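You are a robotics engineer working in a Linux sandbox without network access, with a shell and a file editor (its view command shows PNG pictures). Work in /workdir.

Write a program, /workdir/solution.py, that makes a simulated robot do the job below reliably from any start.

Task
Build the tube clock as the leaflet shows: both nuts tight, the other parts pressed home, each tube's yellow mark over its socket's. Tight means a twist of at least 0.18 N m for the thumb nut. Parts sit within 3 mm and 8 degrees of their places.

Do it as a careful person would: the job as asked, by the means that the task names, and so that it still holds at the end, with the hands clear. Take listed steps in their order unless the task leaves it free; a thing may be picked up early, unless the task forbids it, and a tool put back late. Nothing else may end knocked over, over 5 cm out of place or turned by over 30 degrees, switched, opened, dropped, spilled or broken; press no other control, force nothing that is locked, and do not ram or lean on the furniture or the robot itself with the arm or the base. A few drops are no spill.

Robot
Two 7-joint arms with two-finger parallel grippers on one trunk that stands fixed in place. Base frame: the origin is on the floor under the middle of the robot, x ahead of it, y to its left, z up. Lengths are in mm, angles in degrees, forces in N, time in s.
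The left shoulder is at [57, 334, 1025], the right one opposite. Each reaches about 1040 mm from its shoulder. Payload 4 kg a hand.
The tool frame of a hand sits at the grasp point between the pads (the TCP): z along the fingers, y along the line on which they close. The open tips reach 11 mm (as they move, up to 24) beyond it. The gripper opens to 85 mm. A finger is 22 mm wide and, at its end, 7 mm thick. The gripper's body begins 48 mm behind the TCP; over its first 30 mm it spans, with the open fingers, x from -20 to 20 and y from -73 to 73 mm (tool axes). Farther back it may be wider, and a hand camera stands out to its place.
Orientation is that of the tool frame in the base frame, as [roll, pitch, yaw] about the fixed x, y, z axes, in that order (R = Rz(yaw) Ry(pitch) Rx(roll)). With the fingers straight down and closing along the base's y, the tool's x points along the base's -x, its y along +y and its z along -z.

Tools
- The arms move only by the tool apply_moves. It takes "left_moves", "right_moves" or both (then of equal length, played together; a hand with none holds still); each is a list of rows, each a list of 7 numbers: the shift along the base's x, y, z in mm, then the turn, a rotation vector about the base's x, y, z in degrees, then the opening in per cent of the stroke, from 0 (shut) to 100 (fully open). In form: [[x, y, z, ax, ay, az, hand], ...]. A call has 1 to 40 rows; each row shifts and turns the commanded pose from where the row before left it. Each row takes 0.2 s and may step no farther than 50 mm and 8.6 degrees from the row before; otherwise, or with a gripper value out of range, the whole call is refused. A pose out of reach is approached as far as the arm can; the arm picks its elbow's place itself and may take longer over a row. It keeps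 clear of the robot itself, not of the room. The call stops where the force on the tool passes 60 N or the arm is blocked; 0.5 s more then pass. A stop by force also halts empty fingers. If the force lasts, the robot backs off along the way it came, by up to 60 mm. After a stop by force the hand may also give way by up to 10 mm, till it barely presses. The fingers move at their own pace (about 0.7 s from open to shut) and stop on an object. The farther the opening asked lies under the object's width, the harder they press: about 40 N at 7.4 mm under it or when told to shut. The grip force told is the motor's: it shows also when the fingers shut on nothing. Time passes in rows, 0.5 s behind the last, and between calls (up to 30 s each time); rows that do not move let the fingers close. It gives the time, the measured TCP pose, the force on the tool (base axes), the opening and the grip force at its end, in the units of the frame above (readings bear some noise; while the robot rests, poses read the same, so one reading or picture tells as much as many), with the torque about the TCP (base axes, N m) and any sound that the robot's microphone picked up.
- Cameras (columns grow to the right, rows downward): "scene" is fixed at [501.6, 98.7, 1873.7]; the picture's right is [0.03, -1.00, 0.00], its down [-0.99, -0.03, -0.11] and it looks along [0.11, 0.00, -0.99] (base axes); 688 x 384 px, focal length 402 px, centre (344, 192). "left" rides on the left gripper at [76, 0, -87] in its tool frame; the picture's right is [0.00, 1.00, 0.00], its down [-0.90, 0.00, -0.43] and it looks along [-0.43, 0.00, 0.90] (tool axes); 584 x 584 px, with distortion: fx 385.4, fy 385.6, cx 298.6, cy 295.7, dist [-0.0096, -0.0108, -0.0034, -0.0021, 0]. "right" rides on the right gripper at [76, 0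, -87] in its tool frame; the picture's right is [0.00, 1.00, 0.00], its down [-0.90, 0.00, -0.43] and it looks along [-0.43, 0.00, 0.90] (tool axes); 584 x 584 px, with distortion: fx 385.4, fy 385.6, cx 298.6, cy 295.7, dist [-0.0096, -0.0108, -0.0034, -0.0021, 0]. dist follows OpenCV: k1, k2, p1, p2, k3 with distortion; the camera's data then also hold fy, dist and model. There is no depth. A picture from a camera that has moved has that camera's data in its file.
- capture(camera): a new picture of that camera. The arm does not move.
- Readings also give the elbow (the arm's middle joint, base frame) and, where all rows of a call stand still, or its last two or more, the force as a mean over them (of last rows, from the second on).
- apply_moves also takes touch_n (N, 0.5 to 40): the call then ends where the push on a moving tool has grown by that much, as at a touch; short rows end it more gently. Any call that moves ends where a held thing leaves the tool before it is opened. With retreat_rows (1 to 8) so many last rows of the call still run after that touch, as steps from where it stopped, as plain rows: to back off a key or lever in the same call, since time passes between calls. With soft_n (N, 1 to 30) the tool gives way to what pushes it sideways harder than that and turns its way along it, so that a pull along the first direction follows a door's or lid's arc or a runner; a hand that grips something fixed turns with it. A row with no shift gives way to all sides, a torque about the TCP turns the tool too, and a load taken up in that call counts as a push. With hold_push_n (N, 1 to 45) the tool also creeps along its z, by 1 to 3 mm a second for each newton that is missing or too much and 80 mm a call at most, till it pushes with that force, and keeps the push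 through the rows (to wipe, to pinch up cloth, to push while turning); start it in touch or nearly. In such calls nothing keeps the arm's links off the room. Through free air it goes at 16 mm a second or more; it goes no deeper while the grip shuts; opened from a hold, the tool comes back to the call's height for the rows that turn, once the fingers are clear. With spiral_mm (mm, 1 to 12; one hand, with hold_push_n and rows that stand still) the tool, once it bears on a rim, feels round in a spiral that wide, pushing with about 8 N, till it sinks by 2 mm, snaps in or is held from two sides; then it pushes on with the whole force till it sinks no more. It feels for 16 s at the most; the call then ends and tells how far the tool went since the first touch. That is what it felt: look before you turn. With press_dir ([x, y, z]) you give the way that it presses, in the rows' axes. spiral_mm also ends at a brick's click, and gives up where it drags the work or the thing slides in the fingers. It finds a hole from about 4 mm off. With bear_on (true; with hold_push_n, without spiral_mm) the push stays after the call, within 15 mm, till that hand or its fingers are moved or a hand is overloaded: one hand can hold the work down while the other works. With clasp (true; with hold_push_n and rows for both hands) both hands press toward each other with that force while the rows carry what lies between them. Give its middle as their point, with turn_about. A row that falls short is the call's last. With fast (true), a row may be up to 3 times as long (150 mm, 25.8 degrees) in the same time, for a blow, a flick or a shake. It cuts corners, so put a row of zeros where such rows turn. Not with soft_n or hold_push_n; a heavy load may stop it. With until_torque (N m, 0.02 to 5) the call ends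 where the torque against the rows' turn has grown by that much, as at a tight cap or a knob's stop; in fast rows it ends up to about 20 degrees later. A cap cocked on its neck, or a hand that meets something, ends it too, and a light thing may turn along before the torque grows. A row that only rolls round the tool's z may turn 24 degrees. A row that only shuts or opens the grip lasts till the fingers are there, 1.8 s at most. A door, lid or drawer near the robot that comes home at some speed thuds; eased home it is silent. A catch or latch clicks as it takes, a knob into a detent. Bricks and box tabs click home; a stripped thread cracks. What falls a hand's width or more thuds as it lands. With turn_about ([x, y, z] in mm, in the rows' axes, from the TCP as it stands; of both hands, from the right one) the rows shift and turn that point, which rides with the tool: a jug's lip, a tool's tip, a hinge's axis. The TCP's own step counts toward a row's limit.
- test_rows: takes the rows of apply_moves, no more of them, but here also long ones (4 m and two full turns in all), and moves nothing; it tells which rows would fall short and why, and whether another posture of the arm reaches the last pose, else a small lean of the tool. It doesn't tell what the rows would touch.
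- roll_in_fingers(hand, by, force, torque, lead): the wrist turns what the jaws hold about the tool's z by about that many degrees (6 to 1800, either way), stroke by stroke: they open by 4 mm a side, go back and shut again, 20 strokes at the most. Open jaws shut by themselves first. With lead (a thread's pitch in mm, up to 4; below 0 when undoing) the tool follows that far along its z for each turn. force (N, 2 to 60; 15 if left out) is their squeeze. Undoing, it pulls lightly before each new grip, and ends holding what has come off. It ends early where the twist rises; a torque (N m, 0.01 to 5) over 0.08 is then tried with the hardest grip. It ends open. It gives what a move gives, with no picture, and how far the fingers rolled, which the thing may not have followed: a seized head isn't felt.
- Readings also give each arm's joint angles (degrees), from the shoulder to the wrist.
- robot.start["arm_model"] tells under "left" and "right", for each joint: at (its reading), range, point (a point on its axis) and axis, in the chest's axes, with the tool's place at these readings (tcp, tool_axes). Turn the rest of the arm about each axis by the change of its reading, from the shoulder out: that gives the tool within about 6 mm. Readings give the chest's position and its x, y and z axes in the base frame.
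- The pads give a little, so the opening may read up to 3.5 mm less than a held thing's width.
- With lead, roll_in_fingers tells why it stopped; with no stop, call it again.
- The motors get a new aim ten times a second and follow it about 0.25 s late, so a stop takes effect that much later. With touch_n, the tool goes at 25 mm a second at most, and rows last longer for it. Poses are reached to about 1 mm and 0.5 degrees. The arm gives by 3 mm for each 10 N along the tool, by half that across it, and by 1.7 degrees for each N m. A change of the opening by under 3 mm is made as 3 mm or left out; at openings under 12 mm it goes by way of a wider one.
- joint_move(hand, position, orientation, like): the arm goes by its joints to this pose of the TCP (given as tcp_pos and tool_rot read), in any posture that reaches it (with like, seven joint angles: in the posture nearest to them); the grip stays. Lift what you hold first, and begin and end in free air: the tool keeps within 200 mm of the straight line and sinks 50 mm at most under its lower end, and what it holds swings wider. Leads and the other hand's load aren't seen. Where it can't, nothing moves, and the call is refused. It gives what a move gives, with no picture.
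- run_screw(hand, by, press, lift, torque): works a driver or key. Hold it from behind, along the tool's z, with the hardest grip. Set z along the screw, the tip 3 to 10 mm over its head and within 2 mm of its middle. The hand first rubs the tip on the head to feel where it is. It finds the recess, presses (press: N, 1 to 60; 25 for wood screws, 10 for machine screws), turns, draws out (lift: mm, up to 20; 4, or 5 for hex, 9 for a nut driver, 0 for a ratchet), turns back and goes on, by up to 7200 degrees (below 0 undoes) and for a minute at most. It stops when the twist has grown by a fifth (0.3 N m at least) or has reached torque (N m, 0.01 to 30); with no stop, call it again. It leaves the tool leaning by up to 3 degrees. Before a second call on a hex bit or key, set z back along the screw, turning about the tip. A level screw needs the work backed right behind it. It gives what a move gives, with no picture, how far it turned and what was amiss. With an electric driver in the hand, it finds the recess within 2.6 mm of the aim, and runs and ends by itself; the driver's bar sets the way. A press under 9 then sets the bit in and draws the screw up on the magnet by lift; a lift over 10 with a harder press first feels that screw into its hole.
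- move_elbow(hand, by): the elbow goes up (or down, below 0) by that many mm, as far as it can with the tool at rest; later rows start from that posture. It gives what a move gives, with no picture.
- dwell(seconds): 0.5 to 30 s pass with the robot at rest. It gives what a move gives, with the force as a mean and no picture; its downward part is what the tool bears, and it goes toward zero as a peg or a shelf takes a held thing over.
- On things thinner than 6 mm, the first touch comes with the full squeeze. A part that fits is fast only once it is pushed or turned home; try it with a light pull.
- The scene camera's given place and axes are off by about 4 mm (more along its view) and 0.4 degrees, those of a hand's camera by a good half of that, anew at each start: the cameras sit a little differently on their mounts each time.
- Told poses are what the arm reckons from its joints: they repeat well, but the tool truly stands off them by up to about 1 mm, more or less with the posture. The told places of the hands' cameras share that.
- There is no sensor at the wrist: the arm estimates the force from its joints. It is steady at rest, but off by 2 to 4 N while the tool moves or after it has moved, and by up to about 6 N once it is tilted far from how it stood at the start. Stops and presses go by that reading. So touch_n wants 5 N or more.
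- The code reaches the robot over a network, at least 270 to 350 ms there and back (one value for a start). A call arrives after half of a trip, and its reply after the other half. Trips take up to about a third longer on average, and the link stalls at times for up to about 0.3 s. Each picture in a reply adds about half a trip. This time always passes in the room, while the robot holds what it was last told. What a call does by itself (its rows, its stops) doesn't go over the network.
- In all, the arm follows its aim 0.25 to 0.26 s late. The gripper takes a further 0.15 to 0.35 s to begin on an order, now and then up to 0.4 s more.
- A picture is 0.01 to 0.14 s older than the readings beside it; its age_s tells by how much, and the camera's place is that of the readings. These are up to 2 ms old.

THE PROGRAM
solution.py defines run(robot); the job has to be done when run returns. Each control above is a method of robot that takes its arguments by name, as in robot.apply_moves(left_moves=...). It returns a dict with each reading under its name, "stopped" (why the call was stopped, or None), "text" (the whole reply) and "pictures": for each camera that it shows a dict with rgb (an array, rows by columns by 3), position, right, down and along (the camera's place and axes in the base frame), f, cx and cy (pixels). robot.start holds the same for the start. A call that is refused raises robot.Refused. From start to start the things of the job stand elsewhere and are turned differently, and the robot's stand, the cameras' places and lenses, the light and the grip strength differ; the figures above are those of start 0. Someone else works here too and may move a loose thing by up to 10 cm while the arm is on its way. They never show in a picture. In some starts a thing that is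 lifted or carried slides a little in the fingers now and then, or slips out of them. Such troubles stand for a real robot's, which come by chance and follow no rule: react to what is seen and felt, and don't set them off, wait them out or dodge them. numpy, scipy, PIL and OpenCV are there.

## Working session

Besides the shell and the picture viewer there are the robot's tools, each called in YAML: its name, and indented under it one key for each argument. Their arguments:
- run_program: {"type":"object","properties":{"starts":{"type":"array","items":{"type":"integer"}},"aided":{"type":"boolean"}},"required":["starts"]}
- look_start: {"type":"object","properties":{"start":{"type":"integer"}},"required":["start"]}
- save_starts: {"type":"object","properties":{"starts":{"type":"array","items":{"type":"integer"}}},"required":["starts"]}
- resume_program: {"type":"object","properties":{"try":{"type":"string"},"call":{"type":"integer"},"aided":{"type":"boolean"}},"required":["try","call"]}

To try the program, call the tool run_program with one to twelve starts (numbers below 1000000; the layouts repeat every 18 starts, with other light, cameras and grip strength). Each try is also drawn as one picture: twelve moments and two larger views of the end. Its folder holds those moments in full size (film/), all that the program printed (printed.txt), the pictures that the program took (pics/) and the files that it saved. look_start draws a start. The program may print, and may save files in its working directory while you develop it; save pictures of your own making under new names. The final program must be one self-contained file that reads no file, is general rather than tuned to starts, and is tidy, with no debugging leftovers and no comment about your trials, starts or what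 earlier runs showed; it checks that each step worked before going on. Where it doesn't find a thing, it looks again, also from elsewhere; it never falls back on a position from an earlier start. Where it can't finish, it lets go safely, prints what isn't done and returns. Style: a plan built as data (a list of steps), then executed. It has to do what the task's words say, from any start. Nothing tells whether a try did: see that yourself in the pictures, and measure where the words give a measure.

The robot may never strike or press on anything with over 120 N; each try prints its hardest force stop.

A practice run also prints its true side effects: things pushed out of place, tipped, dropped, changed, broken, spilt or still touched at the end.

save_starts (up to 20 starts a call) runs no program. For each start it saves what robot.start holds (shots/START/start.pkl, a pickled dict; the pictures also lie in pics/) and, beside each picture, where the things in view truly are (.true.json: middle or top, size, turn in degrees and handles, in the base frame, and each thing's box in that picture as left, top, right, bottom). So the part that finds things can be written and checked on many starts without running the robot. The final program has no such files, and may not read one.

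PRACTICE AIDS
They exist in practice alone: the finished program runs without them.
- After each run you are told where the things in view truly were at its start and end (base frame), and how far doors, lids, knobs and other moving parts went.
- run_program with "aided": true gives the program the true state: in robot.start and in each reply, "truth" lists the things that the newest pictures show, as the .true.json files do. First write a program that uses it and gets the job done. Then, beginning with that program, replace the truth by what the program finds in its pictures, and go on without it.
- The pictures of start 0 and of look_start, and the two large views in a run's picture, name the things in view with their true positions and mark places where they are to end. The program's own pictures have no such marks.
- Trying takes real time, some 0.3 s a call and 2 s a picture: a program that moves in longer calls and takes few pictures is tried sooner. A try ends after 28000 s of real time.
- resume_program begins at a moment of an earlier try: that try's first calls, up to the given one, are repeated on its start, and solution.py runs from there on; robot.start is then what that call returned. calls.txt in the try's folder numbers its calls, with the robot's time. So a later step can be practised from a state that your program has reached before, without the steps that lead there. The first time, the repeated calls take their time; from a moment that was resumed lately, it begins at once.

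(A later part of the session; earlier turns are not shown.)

```bash
cd /workdir && ls && ls dev dev/src && wc -c dev/src/* && cat dev/src/j_job.py
```

```text
dev
pics
runs
shots
solution.py
start0
states
dev:
__pycache__
all.sh
ba.py
brief.sh
exp.py
lib.py
m.py
show.py
src
src_026
src_old1
src_old2
stub.py
t_base1.py
t_base2.py
t_base3.py
t_base4.py
t_hard.py
t_post.py
t_slide.py
t_slide2.py
t_spin.py
t_spin2.py
t_spin3.py
t_vant.py
test_find.py
test_route.py
test_stock.py
troubles.sh
view_fail.py
x.py

dev/src:
0_head.py
a_geo.py
b_shapes.py
c_view.py
d_fit.py
d_look.py
e_kit.py
f_arm.py
g_find.py
h_plan.py
h_steps.py
i_world.py
j_job.py
   223 dev/src/0_head.py
  1812 dev/src/a_geo.py
  4601 dev/src/b_shapes.py
  4439 dev/src/c_view.py
  5389 dev/src/d_fit.py
  9145 dev/src/d_look.py
  4844 dev/src/e_kit.py
  9417 dev/src/f_arm.py
 16107 dev/src/g_find.py
 22625 dev/src/h_plan.py
   979 dev/src/h_steps.py
  6049 dev/src/i_world.py
 26643 dev/src/j_job.py
112273 total
# ---------------------------------------------------------------- doing the job

HOVER, DOWN, NUT_TORQUE, ATTEMPTS = 45.0, [0, 0, -1], 0.3, 9
SURVEY = {"right": (-60, -230, -400), "left": (70, 230, 390, 550)}


class Job:
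    def __init__(self, robot):
        self.world, self.arms, self.fast = World(), [Arm(robot, "left"), Arm(robot, "right")], set()
        for arm, partner in zip(self.arms, self.arms[::-1]):
            arm.partner = partner

    # ------------------------------------------------------------ getting about

    def outline(self, arm):
        """Points on the hand and on what it holds."""
        points = [*hand_points(round(max(arm.opening, arm.width)))]
        if arm.part:
            low, high = arm.part.shape.corners.min(0), arm.part.shape.corners.max(0)
            points.append(put(arm.grasp, skin((low + high) / 2, (high - low) / 2, 15)))
        return np.vstack(points)

    def path(self, arm, goal):
        """Poses up, across and down to the goal, no higher than they must be; and whether they keep off the other hand."""
        def apart(poses):
            return hands_apart(arm.partner.pose, arm.partner.width, np.array(poses), max(arm.opening, arm.width)).min()
        step, points, least = 28 if arm.part else ROW_MM, self.outline(arm), min(apart([arm.pose, goal]), 30) - 4
        room, poses = self.world.room() if self.world.base else None, None
        for level in np.arange(min(arm.pose[2, 3], goal[2, 3]), 1100, 15).tolist() + [1100]:
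            start = arm.within_reach(raised(arm.pose, level))
            across = [arm.within_reach(T) for T in (start, *arm.wound(start, raised(goal, level), step))]
            if level == 1100 or room is None or room.headroom(np.array(across), points, 22).min() > 12:
                up = between(arm.pose, start, 20) if not small(gap(arm.pose, start), 1, 1) else []
                down = between(across[-1], goal, 20) if not small(gap(across[-1], goal), 0.1, 0.1) else []
                poses = up + across[0 if up else 1:] + (across[-1:] + down if down else [])
                if apart(poses) > least:
                    return poses, True
        return poses, False

    def travel(self, arm, goal):
        """Takes the hand to the goal; by way of its berth if its posture doesn't let it go straight."""
        for _ in range(2):
            arrived = arm.follow(self.path(arm, goal)[0])
            self.check_hold(arm)
            if arrived:
                return
            if arm.stopped:
                raise Trouble(f"the {arm.name} arm was stopped on its way: {arm.stopped}")
            arm.go(arm.within_reach(raised(arm.pose, SWING_LEVEL)))
            arm.swing(arm.berth)
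            if goal is arm.berth:
                return self.check_hold(arm)
        raise Trouble(f"the {arm.name} arm can't get there")

    def park(self, arm):
        if not small(gap(arm.pose, arm.berth), 20, 20):
            self.travel(arm, arm.berth)
        if np.abs(arm.posture(arm.berth)[0] - arm.joints).max() > 130:
            arm.swing(arm.berth)

    def clear_over(self, arm, T):
        """The pose, raised until the hand is well clear of all things, and within reach."""
        lack = 8 - self.world.room().headroom(T[None], self.outline(arm), 8)[0]
        return arm.within_reach(shift(z=max(lack, 0)) @ T)

    def gripping(self, arm, width):
        return width - 4.5 < arm.width < width + 3

    def lose(self, kind, T, why):
        """Notes that a part has got away near this pose, to be looked for."""
        self.world.loose.append(Thing(kind, shift(z=MAT_Z - T[2, 3]) @ T, 0.0))
        raise Trouble(why)

    def check_hold(self, arm):
        if arm.part and not self.gripping(arm, arm.held):
            kind, arm.part = arm.part.kind, None
            self.lose(kind, arm.measured @ arm.grasp, f"the {kind} isn't in the {arm.name} hand as it should be")

    # ------------------------------------------------------------ looking

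    def survey(self):
        """Looks over the whole bench with both hands."""
        views, tool = [], downward(0, 10)
        for arm in self.arms[::-1]:
            self.park(arm.partner)
            self.park(arm)
            arm.opening, pictures = 0 if arm.part else STROKE, []
            for x, y in [(580, y) for y in SURVEY[arm.name][::-1]] + [(770, y) for y in SURVEY[arm.name]]:
                self.travel(arm, shift(*(x, y, 1060) - (tool @ MOUNT)[:3, 3]) @ tool)
                pictures.append(arm.picture())
            if arm.mount is MOUNT:
                arm.calibrate(pictures)
            views += [arm.view(picture) for picture in pictures]
        taken = collections.Counter(part.kind for part in (*self.world.seated, *(arm.part for arm in self.arms)) if part)
        self.world.take_stock(views, {kind: count - taken[kind] for kind, count in COUNTS.items()})

    def seek(self, thing, radius=135):
        """Looks from above for a thing; tells whether it was found within the radius of its last place."""
        place, views = middle(thing.kind, thing.pose), []
        arm = min(self.arms, key=lambda arm: (arm.part is not None, -arm.side * place[1]))
        self.park(arm.partner)
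        arm.opening = STROKE
        for aside in (-45, 45):
            tool = downward(0, 20)
            eye = (max(place[0] - 20, 500), place[1] + aside, 1010 + 50 * (thing.kind == "base"))
            self.travel(arm, self.clear_over(arm, shift(*eye - (tool @ MOUNT)[:3, 3]) @ tool))
            views.append(arm.look())
        thing.pose, thing.sureness = self.world.locate(thing, views, radius)
        return thing.sureness > 0.55

    def see_grasp(self, arm, *views):
        """Measures how the part lies between the fingers, from the hand's own picture and maybe one by the other hand."""
        for view in views[1:]:
            view.screens.append((hand_hull(arm.width), views[0].tool))
        T, sureness = held_pose(arm.part.kind, views[0].tool @ arm.grasp, views[0].tool, views)
        arm.grasp = inv(views[0].tool) @ T
        return sureness

    def see_base(self, arm, view):
        """Measures where the base stands."""
        base, offsets = self.world.base, lattice(*[np.arange(-6, 6.1, 0.75)] * 2, [0])
        screens = [(arm.part.shape, view.tool @ arm.grasp)] if arm.part else []
        T = shift(*base.pose[:2, 3], MAT_Z) @ turn("z", heading(base.pose))
        T[:3, 3] += offsets[(edge_sweep(base.shape, T, view, offsets) - 0.01 * (offsets ** 2).sum(1)).argmax()]
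        T, met = fit_edges(base.shape, T, [view], firmness([3, 3, 0.1, 0.02, 0.02, 1]), (6, 4, 3, 2, 2), 1.0, screens)
        if met < 0.35:
            base.sureness = 0.0
            raise Trouble("the base isn't where it was")
        base.pose = T
        return met

    def post_watch(self, arm, step, T, tools):
        """Brings the other hand to where it sees the step's part at T; tells whether there is such a place."""
        watcher, world = arm.partner, self.world
        watcher.opening = STROKE
        base = world.assembly(step), world.base.pose
        for place in vantages(watcher, step.kind, T, tools, arm.held, base, world.room())[:6]:
            poses, clear = self.path(watcher, place)
            if clear:
                watcher.follow(poses)
                return small(gap(watcher.measured, place), 30, 10)
        return False

    def views_of_seat(self, arm, step, T, watched):
        """The hand's picture of the step's part at T, and the watching hand's, which is set right by the base's edges."""
        base, views = self.world.base, [arm.look()]
        self.see_base(arm, views[0])
        hand = hand_hull(arm.width), arm.pose
        if watched:
            view = arm.partner.look()
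            seen, met = fit_edges(base.shape, base.pose, [view], firmness([1.5] * 3 + [0.25] * 3), (7, 5, 3, 2, 2), 1.0,
                                  [hand, (SHAPES[step.kind], T)][:1 + bool(arm.part)])
            view.T = base.pose @ inv(seen) @ view.T
            for shape, pose in (hand, (self.world.assembly(step), base.pose)):
                view.screen(shape, pose, middle(step.kind, T))
            views += [view] if met > 0.3 else []
        return views

    # ------------------------------------------------------------ picking up

    def fetch(self, route):
        """Picks up a loose part of the route's kind; gives the arm that holds it."""
        world = self.world
        ways = [(route.pick(thing.pose, world.room(thing)), thing) for thing in world.loose if thing.kind == route.kind]
        if not ways:
            raise Trouble(f"no {route.kind} is to be seen")
        pick, thing = min(ways, key=lambda way: min(way[0].cost, 99) + 20 * max(0.8 - way[1].sureness, 0))
        views = []
        for _ in range(7):
            if not pick.arm:
                pick, views = self.free(thing, route), []
            arm, width, last = pick.arm, route.holds.widths[pick.hold], pick
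            self.park(arm.partner)
            arm.opening = min(width + 45, STROKE)
            aside = shift(*-40 * pick.tool[:3, 0] * (1, 1, 0) + 50 * UP) if not views else np.eye(4)
            self.travel(arm, self.clear_over(arm, aside @ shift(z=HOVER) @ pick.tool))
            views.append(arm.look())
            thing.pose, thing.sureness = world.locate(thing, views[-3:], 8)
            if thing.sureness < 0.55:
                world.bench.misled.append((thing.kind, middle(thing.kind, thing.pose)))
                thing.sureness = 0.0
                raise Trouble(f"the {route.kind} isn't where it was")
            pick = route.pick(thing.pose, world.room(thing), last.tool)
            if len(views) > 1 and pick.arm is arm and small(gap(last.tool, pick.tool), 15, 20):
                return self.take(pick, thing, route.holds)
        raise Trouble(f"the {route.kind} can't be made out")

    def free(self, thing, route):
        """Looks closely at a part that seems hemmed in and pushes it into the open if it is; gives the way to pick it."""
        for _ in range(3):
            if not self.seek(thing):
                thing.sureness = 0.0
                raise Trouble(f"the {thing.kind} isn't where it was")
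            room = self.world.room(thing)
            pick = route.pick(thing.pose, room)
            if pick.arm:
                return pick
            arm, start, end = shove(route, thing.pose, room, self.world.bench)
            self.park(arm.partner)
            arm.opening = 0
            self.travel(arm, self.clear_over(arm, shift(z=25) @ start))
            self.reach_down(arm, start, thing)
            arm.go(end, 5, touch_n=10)
            thing.pose = shift(*(arm.pose - start)[:2, 3]) @ thing.pose
            arm.go(shift(*4 * unit(start[:3, 3] - end[:3, 3])) @ arm.pose, 4)
            arm.go(self.clear_over(arm, shift(z=HOVER) @ arm.pose), 10)
        raise Trouble(f"the {thing.kind} can't be freed")

    def reach_down(self, arm, tool, thing):
        """Lowers the fingers gently to the pose. If they meet something, it is noted for the next try."""
        if arm.go(tool, 5, touch_n=8):
            return
        if small(gap(arm.measured, tool), 3, 3):
            arm.go(shift(z=1.2) @ arm.pose, 2)
        elif not arm.go(tool, 3, touch_n=8) and not small(gap(arm.measured, tool), 3, 3):
            tips = Shape([box(8, about(side * (arm.width / 2 + 3.5), 2.5), (-1, 1), "black") for side in (-1, 1)])
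            self.world.bumps.append((tips, arm.measured @ shift(z=tip_depth(arm.width))))
            arm.go(shift(z=30) @ arm.pose, 15)
            thing.sureness = 0.0
            raise Trouble(f"something is in the way of the fingers at the {thing.kind}")

    def take(self, pick, thing, holds):
        arm, world = pick.arm, self.world
        arm.opening = min(holds.widths[pick.hold] + pick.gape, STROKE)
        arm.go(self.clear_over(arm, shift(z=25) @ pick.tool), 15)
        self.reach_down(arm, pick.tool, thing)
        arm.grip(0)
        world.loose.remove(thing)
        if thing.kind == "plate":
            supports = world.bench.footprint([(thing.shape, thing.pose)], 0)
            world.clutter[supports] = np.maximum(world.clutter[supports], thing.pose[2, 3])
        arm.part, arm.held, arm.flaw = thing, holds.widths[pick.hold], holds.flaws[pick.hold]
        arm.grasp = shift(z=gap(arm.measured, pick.tool)[:3] @ pick.tool[:3, 2]) @ inv(pick.tool) @ thing.pose
        if not self.gripping(arm, arm.held):
            arm.grip(arm.held + pick.gape)
            arm.go(self.clear_over(arm, shift(z=25) @ arm.pose), 8)
            arm.part = None
            self.lose(thing.kind, thing.pose, f"the fingers missed the {thing.kind}")
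        arm.go(arm.within_reach(shift(z=30) @ arm.pose), 8)
        self.check_hold(arm)
        self.see_grasp(arm, arm.look())
        return arm

    def let_go(self, arm, gape):
        """Opens the fingers a little and lifts them off the part."""
        arm.part = None
        arm.grip(max(arm.held + gape, arm.width))
        arm.go(self.clear_over(arm, shift(z=25) @ arm.pose), 8)

    # ------------------------------------------------------------ changing the hold

    def hand_over(self, giver, route, hold):
        """Passes the part to the other hand, unless it turns out to lie otherwise than thought; gives the arm that has it."""
        taker, part, planned = giver.partner, giver.part, giver.grasp
        tool, width = route.holds.tools[hold], route.holds.widths[hold]
        place = meeting(giver, part.kind, (inv(planned), tool), (giver.held, width), self.world.room())
        self.park(taker)
        self.travel(giver, place @ inv(planned))
        taker.opening = width + 40
        self.travel(taker, place @ tool @ shift(z=-110))
        taker.go(place @ tool @ shift(z=-50), 20)
        views = giver.look(), taker.look()
        self.check_hold(giver)
        self.see_grasp(giver, *views)
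        goal = giver.pose @ giver.grasp @ tool
        fits = np.isfinite(route.passing(inv(giver.grasp), giver.held, [hold], 0.0)[0])
        if not fits or not small(gap(place @ tool, goal), 25, 35):
            taker.go(taker.pose @ shift(z=-60), 20)
            return giver
        taker.opening = width + GAPE
        taker.go(goal @ shift(z=-30), 10)
        taker.go(goal, 5, touch_n=8)
        if small(gap(taker.measured, goal), 2.5, 3):
            taker.grip(0)
        if taker.opening or not self.gripping(taker, width):
            taker.grip(width + GAPE)
            taker.go(taker.pose @ shift(z=-110), 15)
            self.check_hold(giver)
            raise Trouble(f"the hands can't pass the {part.kind}")
        taker.part, taker.held, taker.flaw, taker.grasp = part, width, route.holds.flaws[hold], inv(tool)
        giver.part = None
        giver.grip(giver.held + GAPE)
        giver.go(giver.pose @ shift(z=-55), 12)
        self.check_hold(taker)
        self.see_grasp(taker, taker.look(), giver.look())
        giver.go(giver.pose @ shift(z=-30), 15)
        self.park(giver)
        return taker

    def lay_down(self, arm, way, route=None):
        """Lays the part in this attitude on a free spot of the mat, where it can be taken in a better hold."""
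        world, part = self.world, arm.part
        room, grid = world.room(), world.bench.grid[::12, ::12].reshape(-1, 2)
        free = ndimage.distance_transform_edt(np.abs(room.maps["all"] - MAT_Z) < 2, CELL)[::12, ::12].ravel()
        way = shift(*-middle(part.kind, way)[:2]) @ way
        far = np.linalg.norm(grid - (arm.pose[:2, 3] + (580, arm.side * 150)) / 2, axis=1) / 200 + np.maximum(60 - free, 0) / 8
        spots = best(np.where(free > min(part.shape.radius, 40) + 10, far, np.inf), 30)
        poses = np.array([shift(*grid[k], MAT_Z) @ turn("z", yaw) @ way for k in spots for yaw in ALL_ROUND]).reshape(-1, 4, 4)
        tools = shift(z=2) @ poses @ inv(arm.grasp)
        cost = np.repeat(far[spots], len(ALL_ROUND)) + np.abs(arm.posture(tools)[0][:, 6] - arm.joints[6]) / 900
        cost += reach_cost(arm, room, tools, np.full(len(poses), arm.held), GAPE, 60)
        some = best(cost, 8)
        if not len(some):
            raise Trouble(f"there is no place to lay the {part.kind} down")
        spot = poses[min(some, key=lambda k: cost[k] + (route.pick(poses[k], room).cost if route else 0))]
        self.park(arm.partner)
        self.travel(arm, shift(z=15) @ spot @ inv(arm.grasp))
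        self.see_grasp(arm, arm.look())
        arm.go(shift(z=6) @ spot @ inv(arm.grasp), 6)
        arm.go(shift(z=-4) @ spot @ inv(arm.grasp), 1.5, touch_n=5)
        self.check_hold(arm)
        self.let_go(arm, RELEASE + 3)
        world.loose.append(Thing(part.kind, spot))

    # ------------------------------------------------------------ seating

    def height(self, arm, step):
        """How far the held part is above its seat."""
        return (inv(self.world.seat(step)) @ arm.measured @ arm.grasp)[2, 3]

    def enter(self, arm, step, spin):
        """Brings the part by sight into the mouth of its seat; tells whether the other hand is watching."""
        def part(height, twist=0):
            return self.world.seat(step) @ shift(z=step.entry + height) @ spin @ turn("z", twist)

        def tool(height, twist=0):
            return part(height, twist) @ inv(arm.grasp)
        planned, stops = tool(0), [10, 4]
        self.park(arm.partner)
        self.travel(arm, self.clear_over(arm, tool(20)))
        watched = self.post_watch(arm, step, part(6), [tool(6), tool(-step.entry), arm.pose])
        for twist in (0, 6, -6) if step.kind == "tube" else (0, 0, 0):
            for stop in stops + [4, 4]:
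                views = self.views_of_seat(arm, step, arm.pose @ arm.grasp, watched)
                self.check_hold(arm)
                self.see_grasp(arm, *views)
                if not small(gap(planned, tool(0)), 14, 12):
                    raise Trouble(f"the {step.kind} has shifted in the fingers")
                if small(gap(arm.pose, tool(4, twist)), 2, 1.5):
                    break
                arm.go(tool(stop, twist), 6, touch_n=10)
                self.check_hold(arm)
            over, arm.snapped, stops = tool(2, twist), False, [4]
            arm.follow(between(arm.pose, over, 1.5) + between(over, tool(-step.entry - 4, twist), 1), touch_n=7)
            print("touch", gap(self.world.seat(step) @ spin, arm.measured @ arm.grasp).round(1))
            if self.height(arm, step) > step.catch + 2 and not arm.snapped:
                arm.stay(2, hold_push_n=10, press_dir=DOWN, spiral_mm=2)
                print("spiral", gap(self.world.seat(step) @ spin, arm.measured @ arm.grasp).round(1))
            self.check_hold(arm)
            if self.height(arm, step) < step.catch + min((step.entry - step.catch) / 2, 3.5) or arm.snapped:
                return watched
            arm.go(shift(z=step.entry + 14 - self.height(arm, step)) @ arm.pose, 3)
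        raise Trouble(f"the {step.kind} doesn't go in")

    def press(self, arm, step):
        """Pushes the held part until it snaps home; tells whether it did."""
        if not arm.snapped:
            arm.stay(4, hold_push_n=32, press_dir=DOWN)
            print("pushed", self.height(arm, step).round(1))
        return arm.snapped

    def press_on_top(self, arm, step):
        """Pushes a part home on its top with the shut fingers; tells whether it snapped or was down already."""
        world, arm.opening, arm.snapped = self.world, 0, False
        corners = SHAPES[step.kind].corners
        top = put(world.seat(step), (0, 0, corners[:, 2].max() + tip_depth(0)))
        tools = np.array([shift(*top) @ downward(yaw, lean) for yaw in ALL_ROUND for lean in (0, 7, -7, 14, -14)])
        cost = reach_cost(arm, world.room(step=step), tools, np.zeros(len(tools)), 0, 20)
        tool = tools[(cost + np.linalg.norm(tools[:, :3, :3] - arm.pose[:3, :3], axis=(1, 2))).argmin()]
        self.travel(arm, shift(z=step.entry + 6) @ tool)
        felt = not arm.go(shift(z=-4) @ tool, 1, touch_n=7)
        if felt:
            arm.stay(4, hold_push_n=38, press_dir=DOWN)
        down = felt and arm.measured[2, 3] < tool[2, 3] + 0.5
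        arm.go(shift(z=25) @ arm.pose, 8)
        arm.grip(40)
        return arm.snapped or down

    def lay(self, arm, step):
        """Beds the plate on its posts, and draws the base nearer by it if a nut would be out of reach."""
        arm.stay(3, hold_push_n=8, press_dir=DOWN)
        if self.height(arm, step) > 2:
            arm.go(shift(z=step.entry + 10) @ arm.pose, 3)
            raise Trouble("the plate doesn't lie on its posts")
        nuts = np.array([self.world.seat(step) @ shift(z=35) @ downward() for step in PLAN if step.fit == "screw"])
        spare = np.max([arm.posture(nuts)[1] for arm in self.arms], 0).min()
        if spare < 12:
            start = arm.measured
            arm.go(shift(-min(20 - spare, 35), 0, 2) @ start, 2)
            self.world.base.pose[:2, 3] += (arm.measured - start)[:2, 3]
        return True

    def screw(self, arm, step):
        """Runs the nut down its stud and tightens it; tells whether it is tight. A nut that binds early is taken off again."""
        start = self.height(arm, step)
        for _ in range(7):
            arm.command("roll_in_fingers", by=1800, lead=1.0, torque=NUT_TORQUE, force=20)
            print("rolled", self.height(arm, step).round(1))
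            if "twist" in (arm.stopped or ""):
                break
        else:
            return False
        if start - self.height(arm, step) < 2.5:
            arm.command("roll_in_fingers", by=-1440, lead=-1.0, force=40)
            arm.grip(0)
            arm.go(shift(z=step.entry + 10) @ arm.pose, 3, touch_n=15)
            self.check_hold(arm)
            raise Trouble("the nut binds before it is down")
        return True

    def confirm(self, arm, step, watched):
        """Checks by sight that the step's part sits in its place. If it doesn't, it counts as loose again."""
        world = self.world
        T = world.seat(step) @ world.seated[step]
        views = self.views_of_seat(arm, step, T, watched)
        T, screens = world.seat(step) @ world.seated[step], [(world.assembly(step), world.base.pose)]
        seen, _ = fit_edges(SHAPES[step.kind], T, views, firmness([1, 1, 1.5, 1, 1, 1]), (5, 4, 3, 2, 2), 0.7, screens)
        sureness = merit(step.kind, seen, views, 0.3, screens)
        print("confirm", gap(T, seen).round(1), round(sureness, 2), [round(merit(step.kind, seen, [v], 0.3, screens), 2) for v in views], spun(seen, views)[1] if step.kind == "tube" else "", step in self.fast)
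        if sureness < 0.2 or not small(gap(T, seen), 3, 8):
            self.unseat(step, f"the {step.kind} isn't in its place")

    def unseat(self, step, why):
        T = self.world.seat(step) @ self.world.seated.pop(step)
        self.fast.discard(step)
        self.world.rebuild()
        self.world.loose.append(Thing(step.kind, T, 0.0))
        raise Trouble(why)

    def bring(self, step):
        """Gets a part of the step's kind into a hold from which it can be seated; gives the arm and the part's turn."""
        def planned():
            return Route(self.arms, step.kind, self.world.seat(step), self.world.room(step=step), detours)
        detours = 0
        route = planned()
        for _ in range(8):
            arm = next((arm for arm in self.arms if arm.part), None) or self.fetch(route)
            move, detail = route.next_move(arm, inv(arm.grasp), arm.held, arm.flaw)
            if move == "seat":
                return arm, detail
            if move == "pass":
                self.hand_over(arm, route, detail)
            else:
                detours += detail[2, 2] < 0.9
                route = planned()
                self.lay_down(arm, detail, route)
        raise Trouble(f"no hold was found in which to seat the {step.kind}")

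    def install(self, step):
        """Seats a part of the step's kind, makes it fast and checks it."""
        world = self.world
        if step in world.seated:
            arm, watched = min(self.arms, key=lambda arm: arm.strain(world.seat(step) @ shift(z=90) @ downward())), False
            arm.opening = STROKE
            self.travel(arm, self.clear_over(arm, world.seat(step) @ shift(z=70) @ downward(heading(arm.pose))))
        else:
            arm, spin = self.bring(step)
            watched = self.enter(arm, step, spin)
            if getattr(self, step.fit)(arm, step):
                self.fast.add(step)
            world.seated[step] = spin
            world.rebuild()
            self.let_go(arm, RELEASE)
        self.confirm(arm, step, watched)
        if step not in self.fast:
            self.park(arm.partner)
            if step.fit != "press" or not self.press_on_top(arm, step):
                self.unseat(step, f"the {step.kind} isn't fast")
            self.fast.add(step)
            self.confirm(arm, step, False)
        self.park(arm.partner)

    def recover(self, step):
        """Takes the empty hands out of the way and finds again what has got away."""
        for arm in (arm for arm in self.arms if not arm.part):
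            arm.go(self.clear_over(arm, shift(z=10) @ arm.pose), 10)
            arm.opening = STROKE
        for arm in sorted(self.arms, key=lambda arm: -tilt(arm.pose)):
            if not arm.part:
                self.park(arm)
        world = self.world
        lost = [thing for thing in (world.base, *world.loose) if not thing.sureness]
        at_hand = step in world.seated or any(thing and thing.kind == step.kind for thing in (*world.loose, *(arm.part for arm in self.arms)))
        if not at_hand or not all(self.seek(thing) for thing in lost):
            self.survey()

    def carry_out(self, step):
        """Does a step of the plan, trying again after each trouble."""
        troubled = False
        for _ in range(ATTEMPTS):
            try:
                if not self.world.base:
                    self.survey()
                elif troubled:
                    self.recover(step)
                return self.install(step)
            except Trouble as trouble:
                print(f"{step.name}: {trouble}")
                troubled = True
        raise Trouble(f"the {step.name} couldn't be fitted")

    def finish(self):
        """Lays down what a hand still holds and takes both hands clear."""
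        for arm in sorted(self.arms, key=lambda arm: arm.part is not None):
            if arm.part:
                ways = resting(arm.part.kind)
                self.lay_down(arm, ways[laying(ways, inv(arm.grasp)[None], np.array([arm.held]), -3).argmin()])
            self.park(arm)
```

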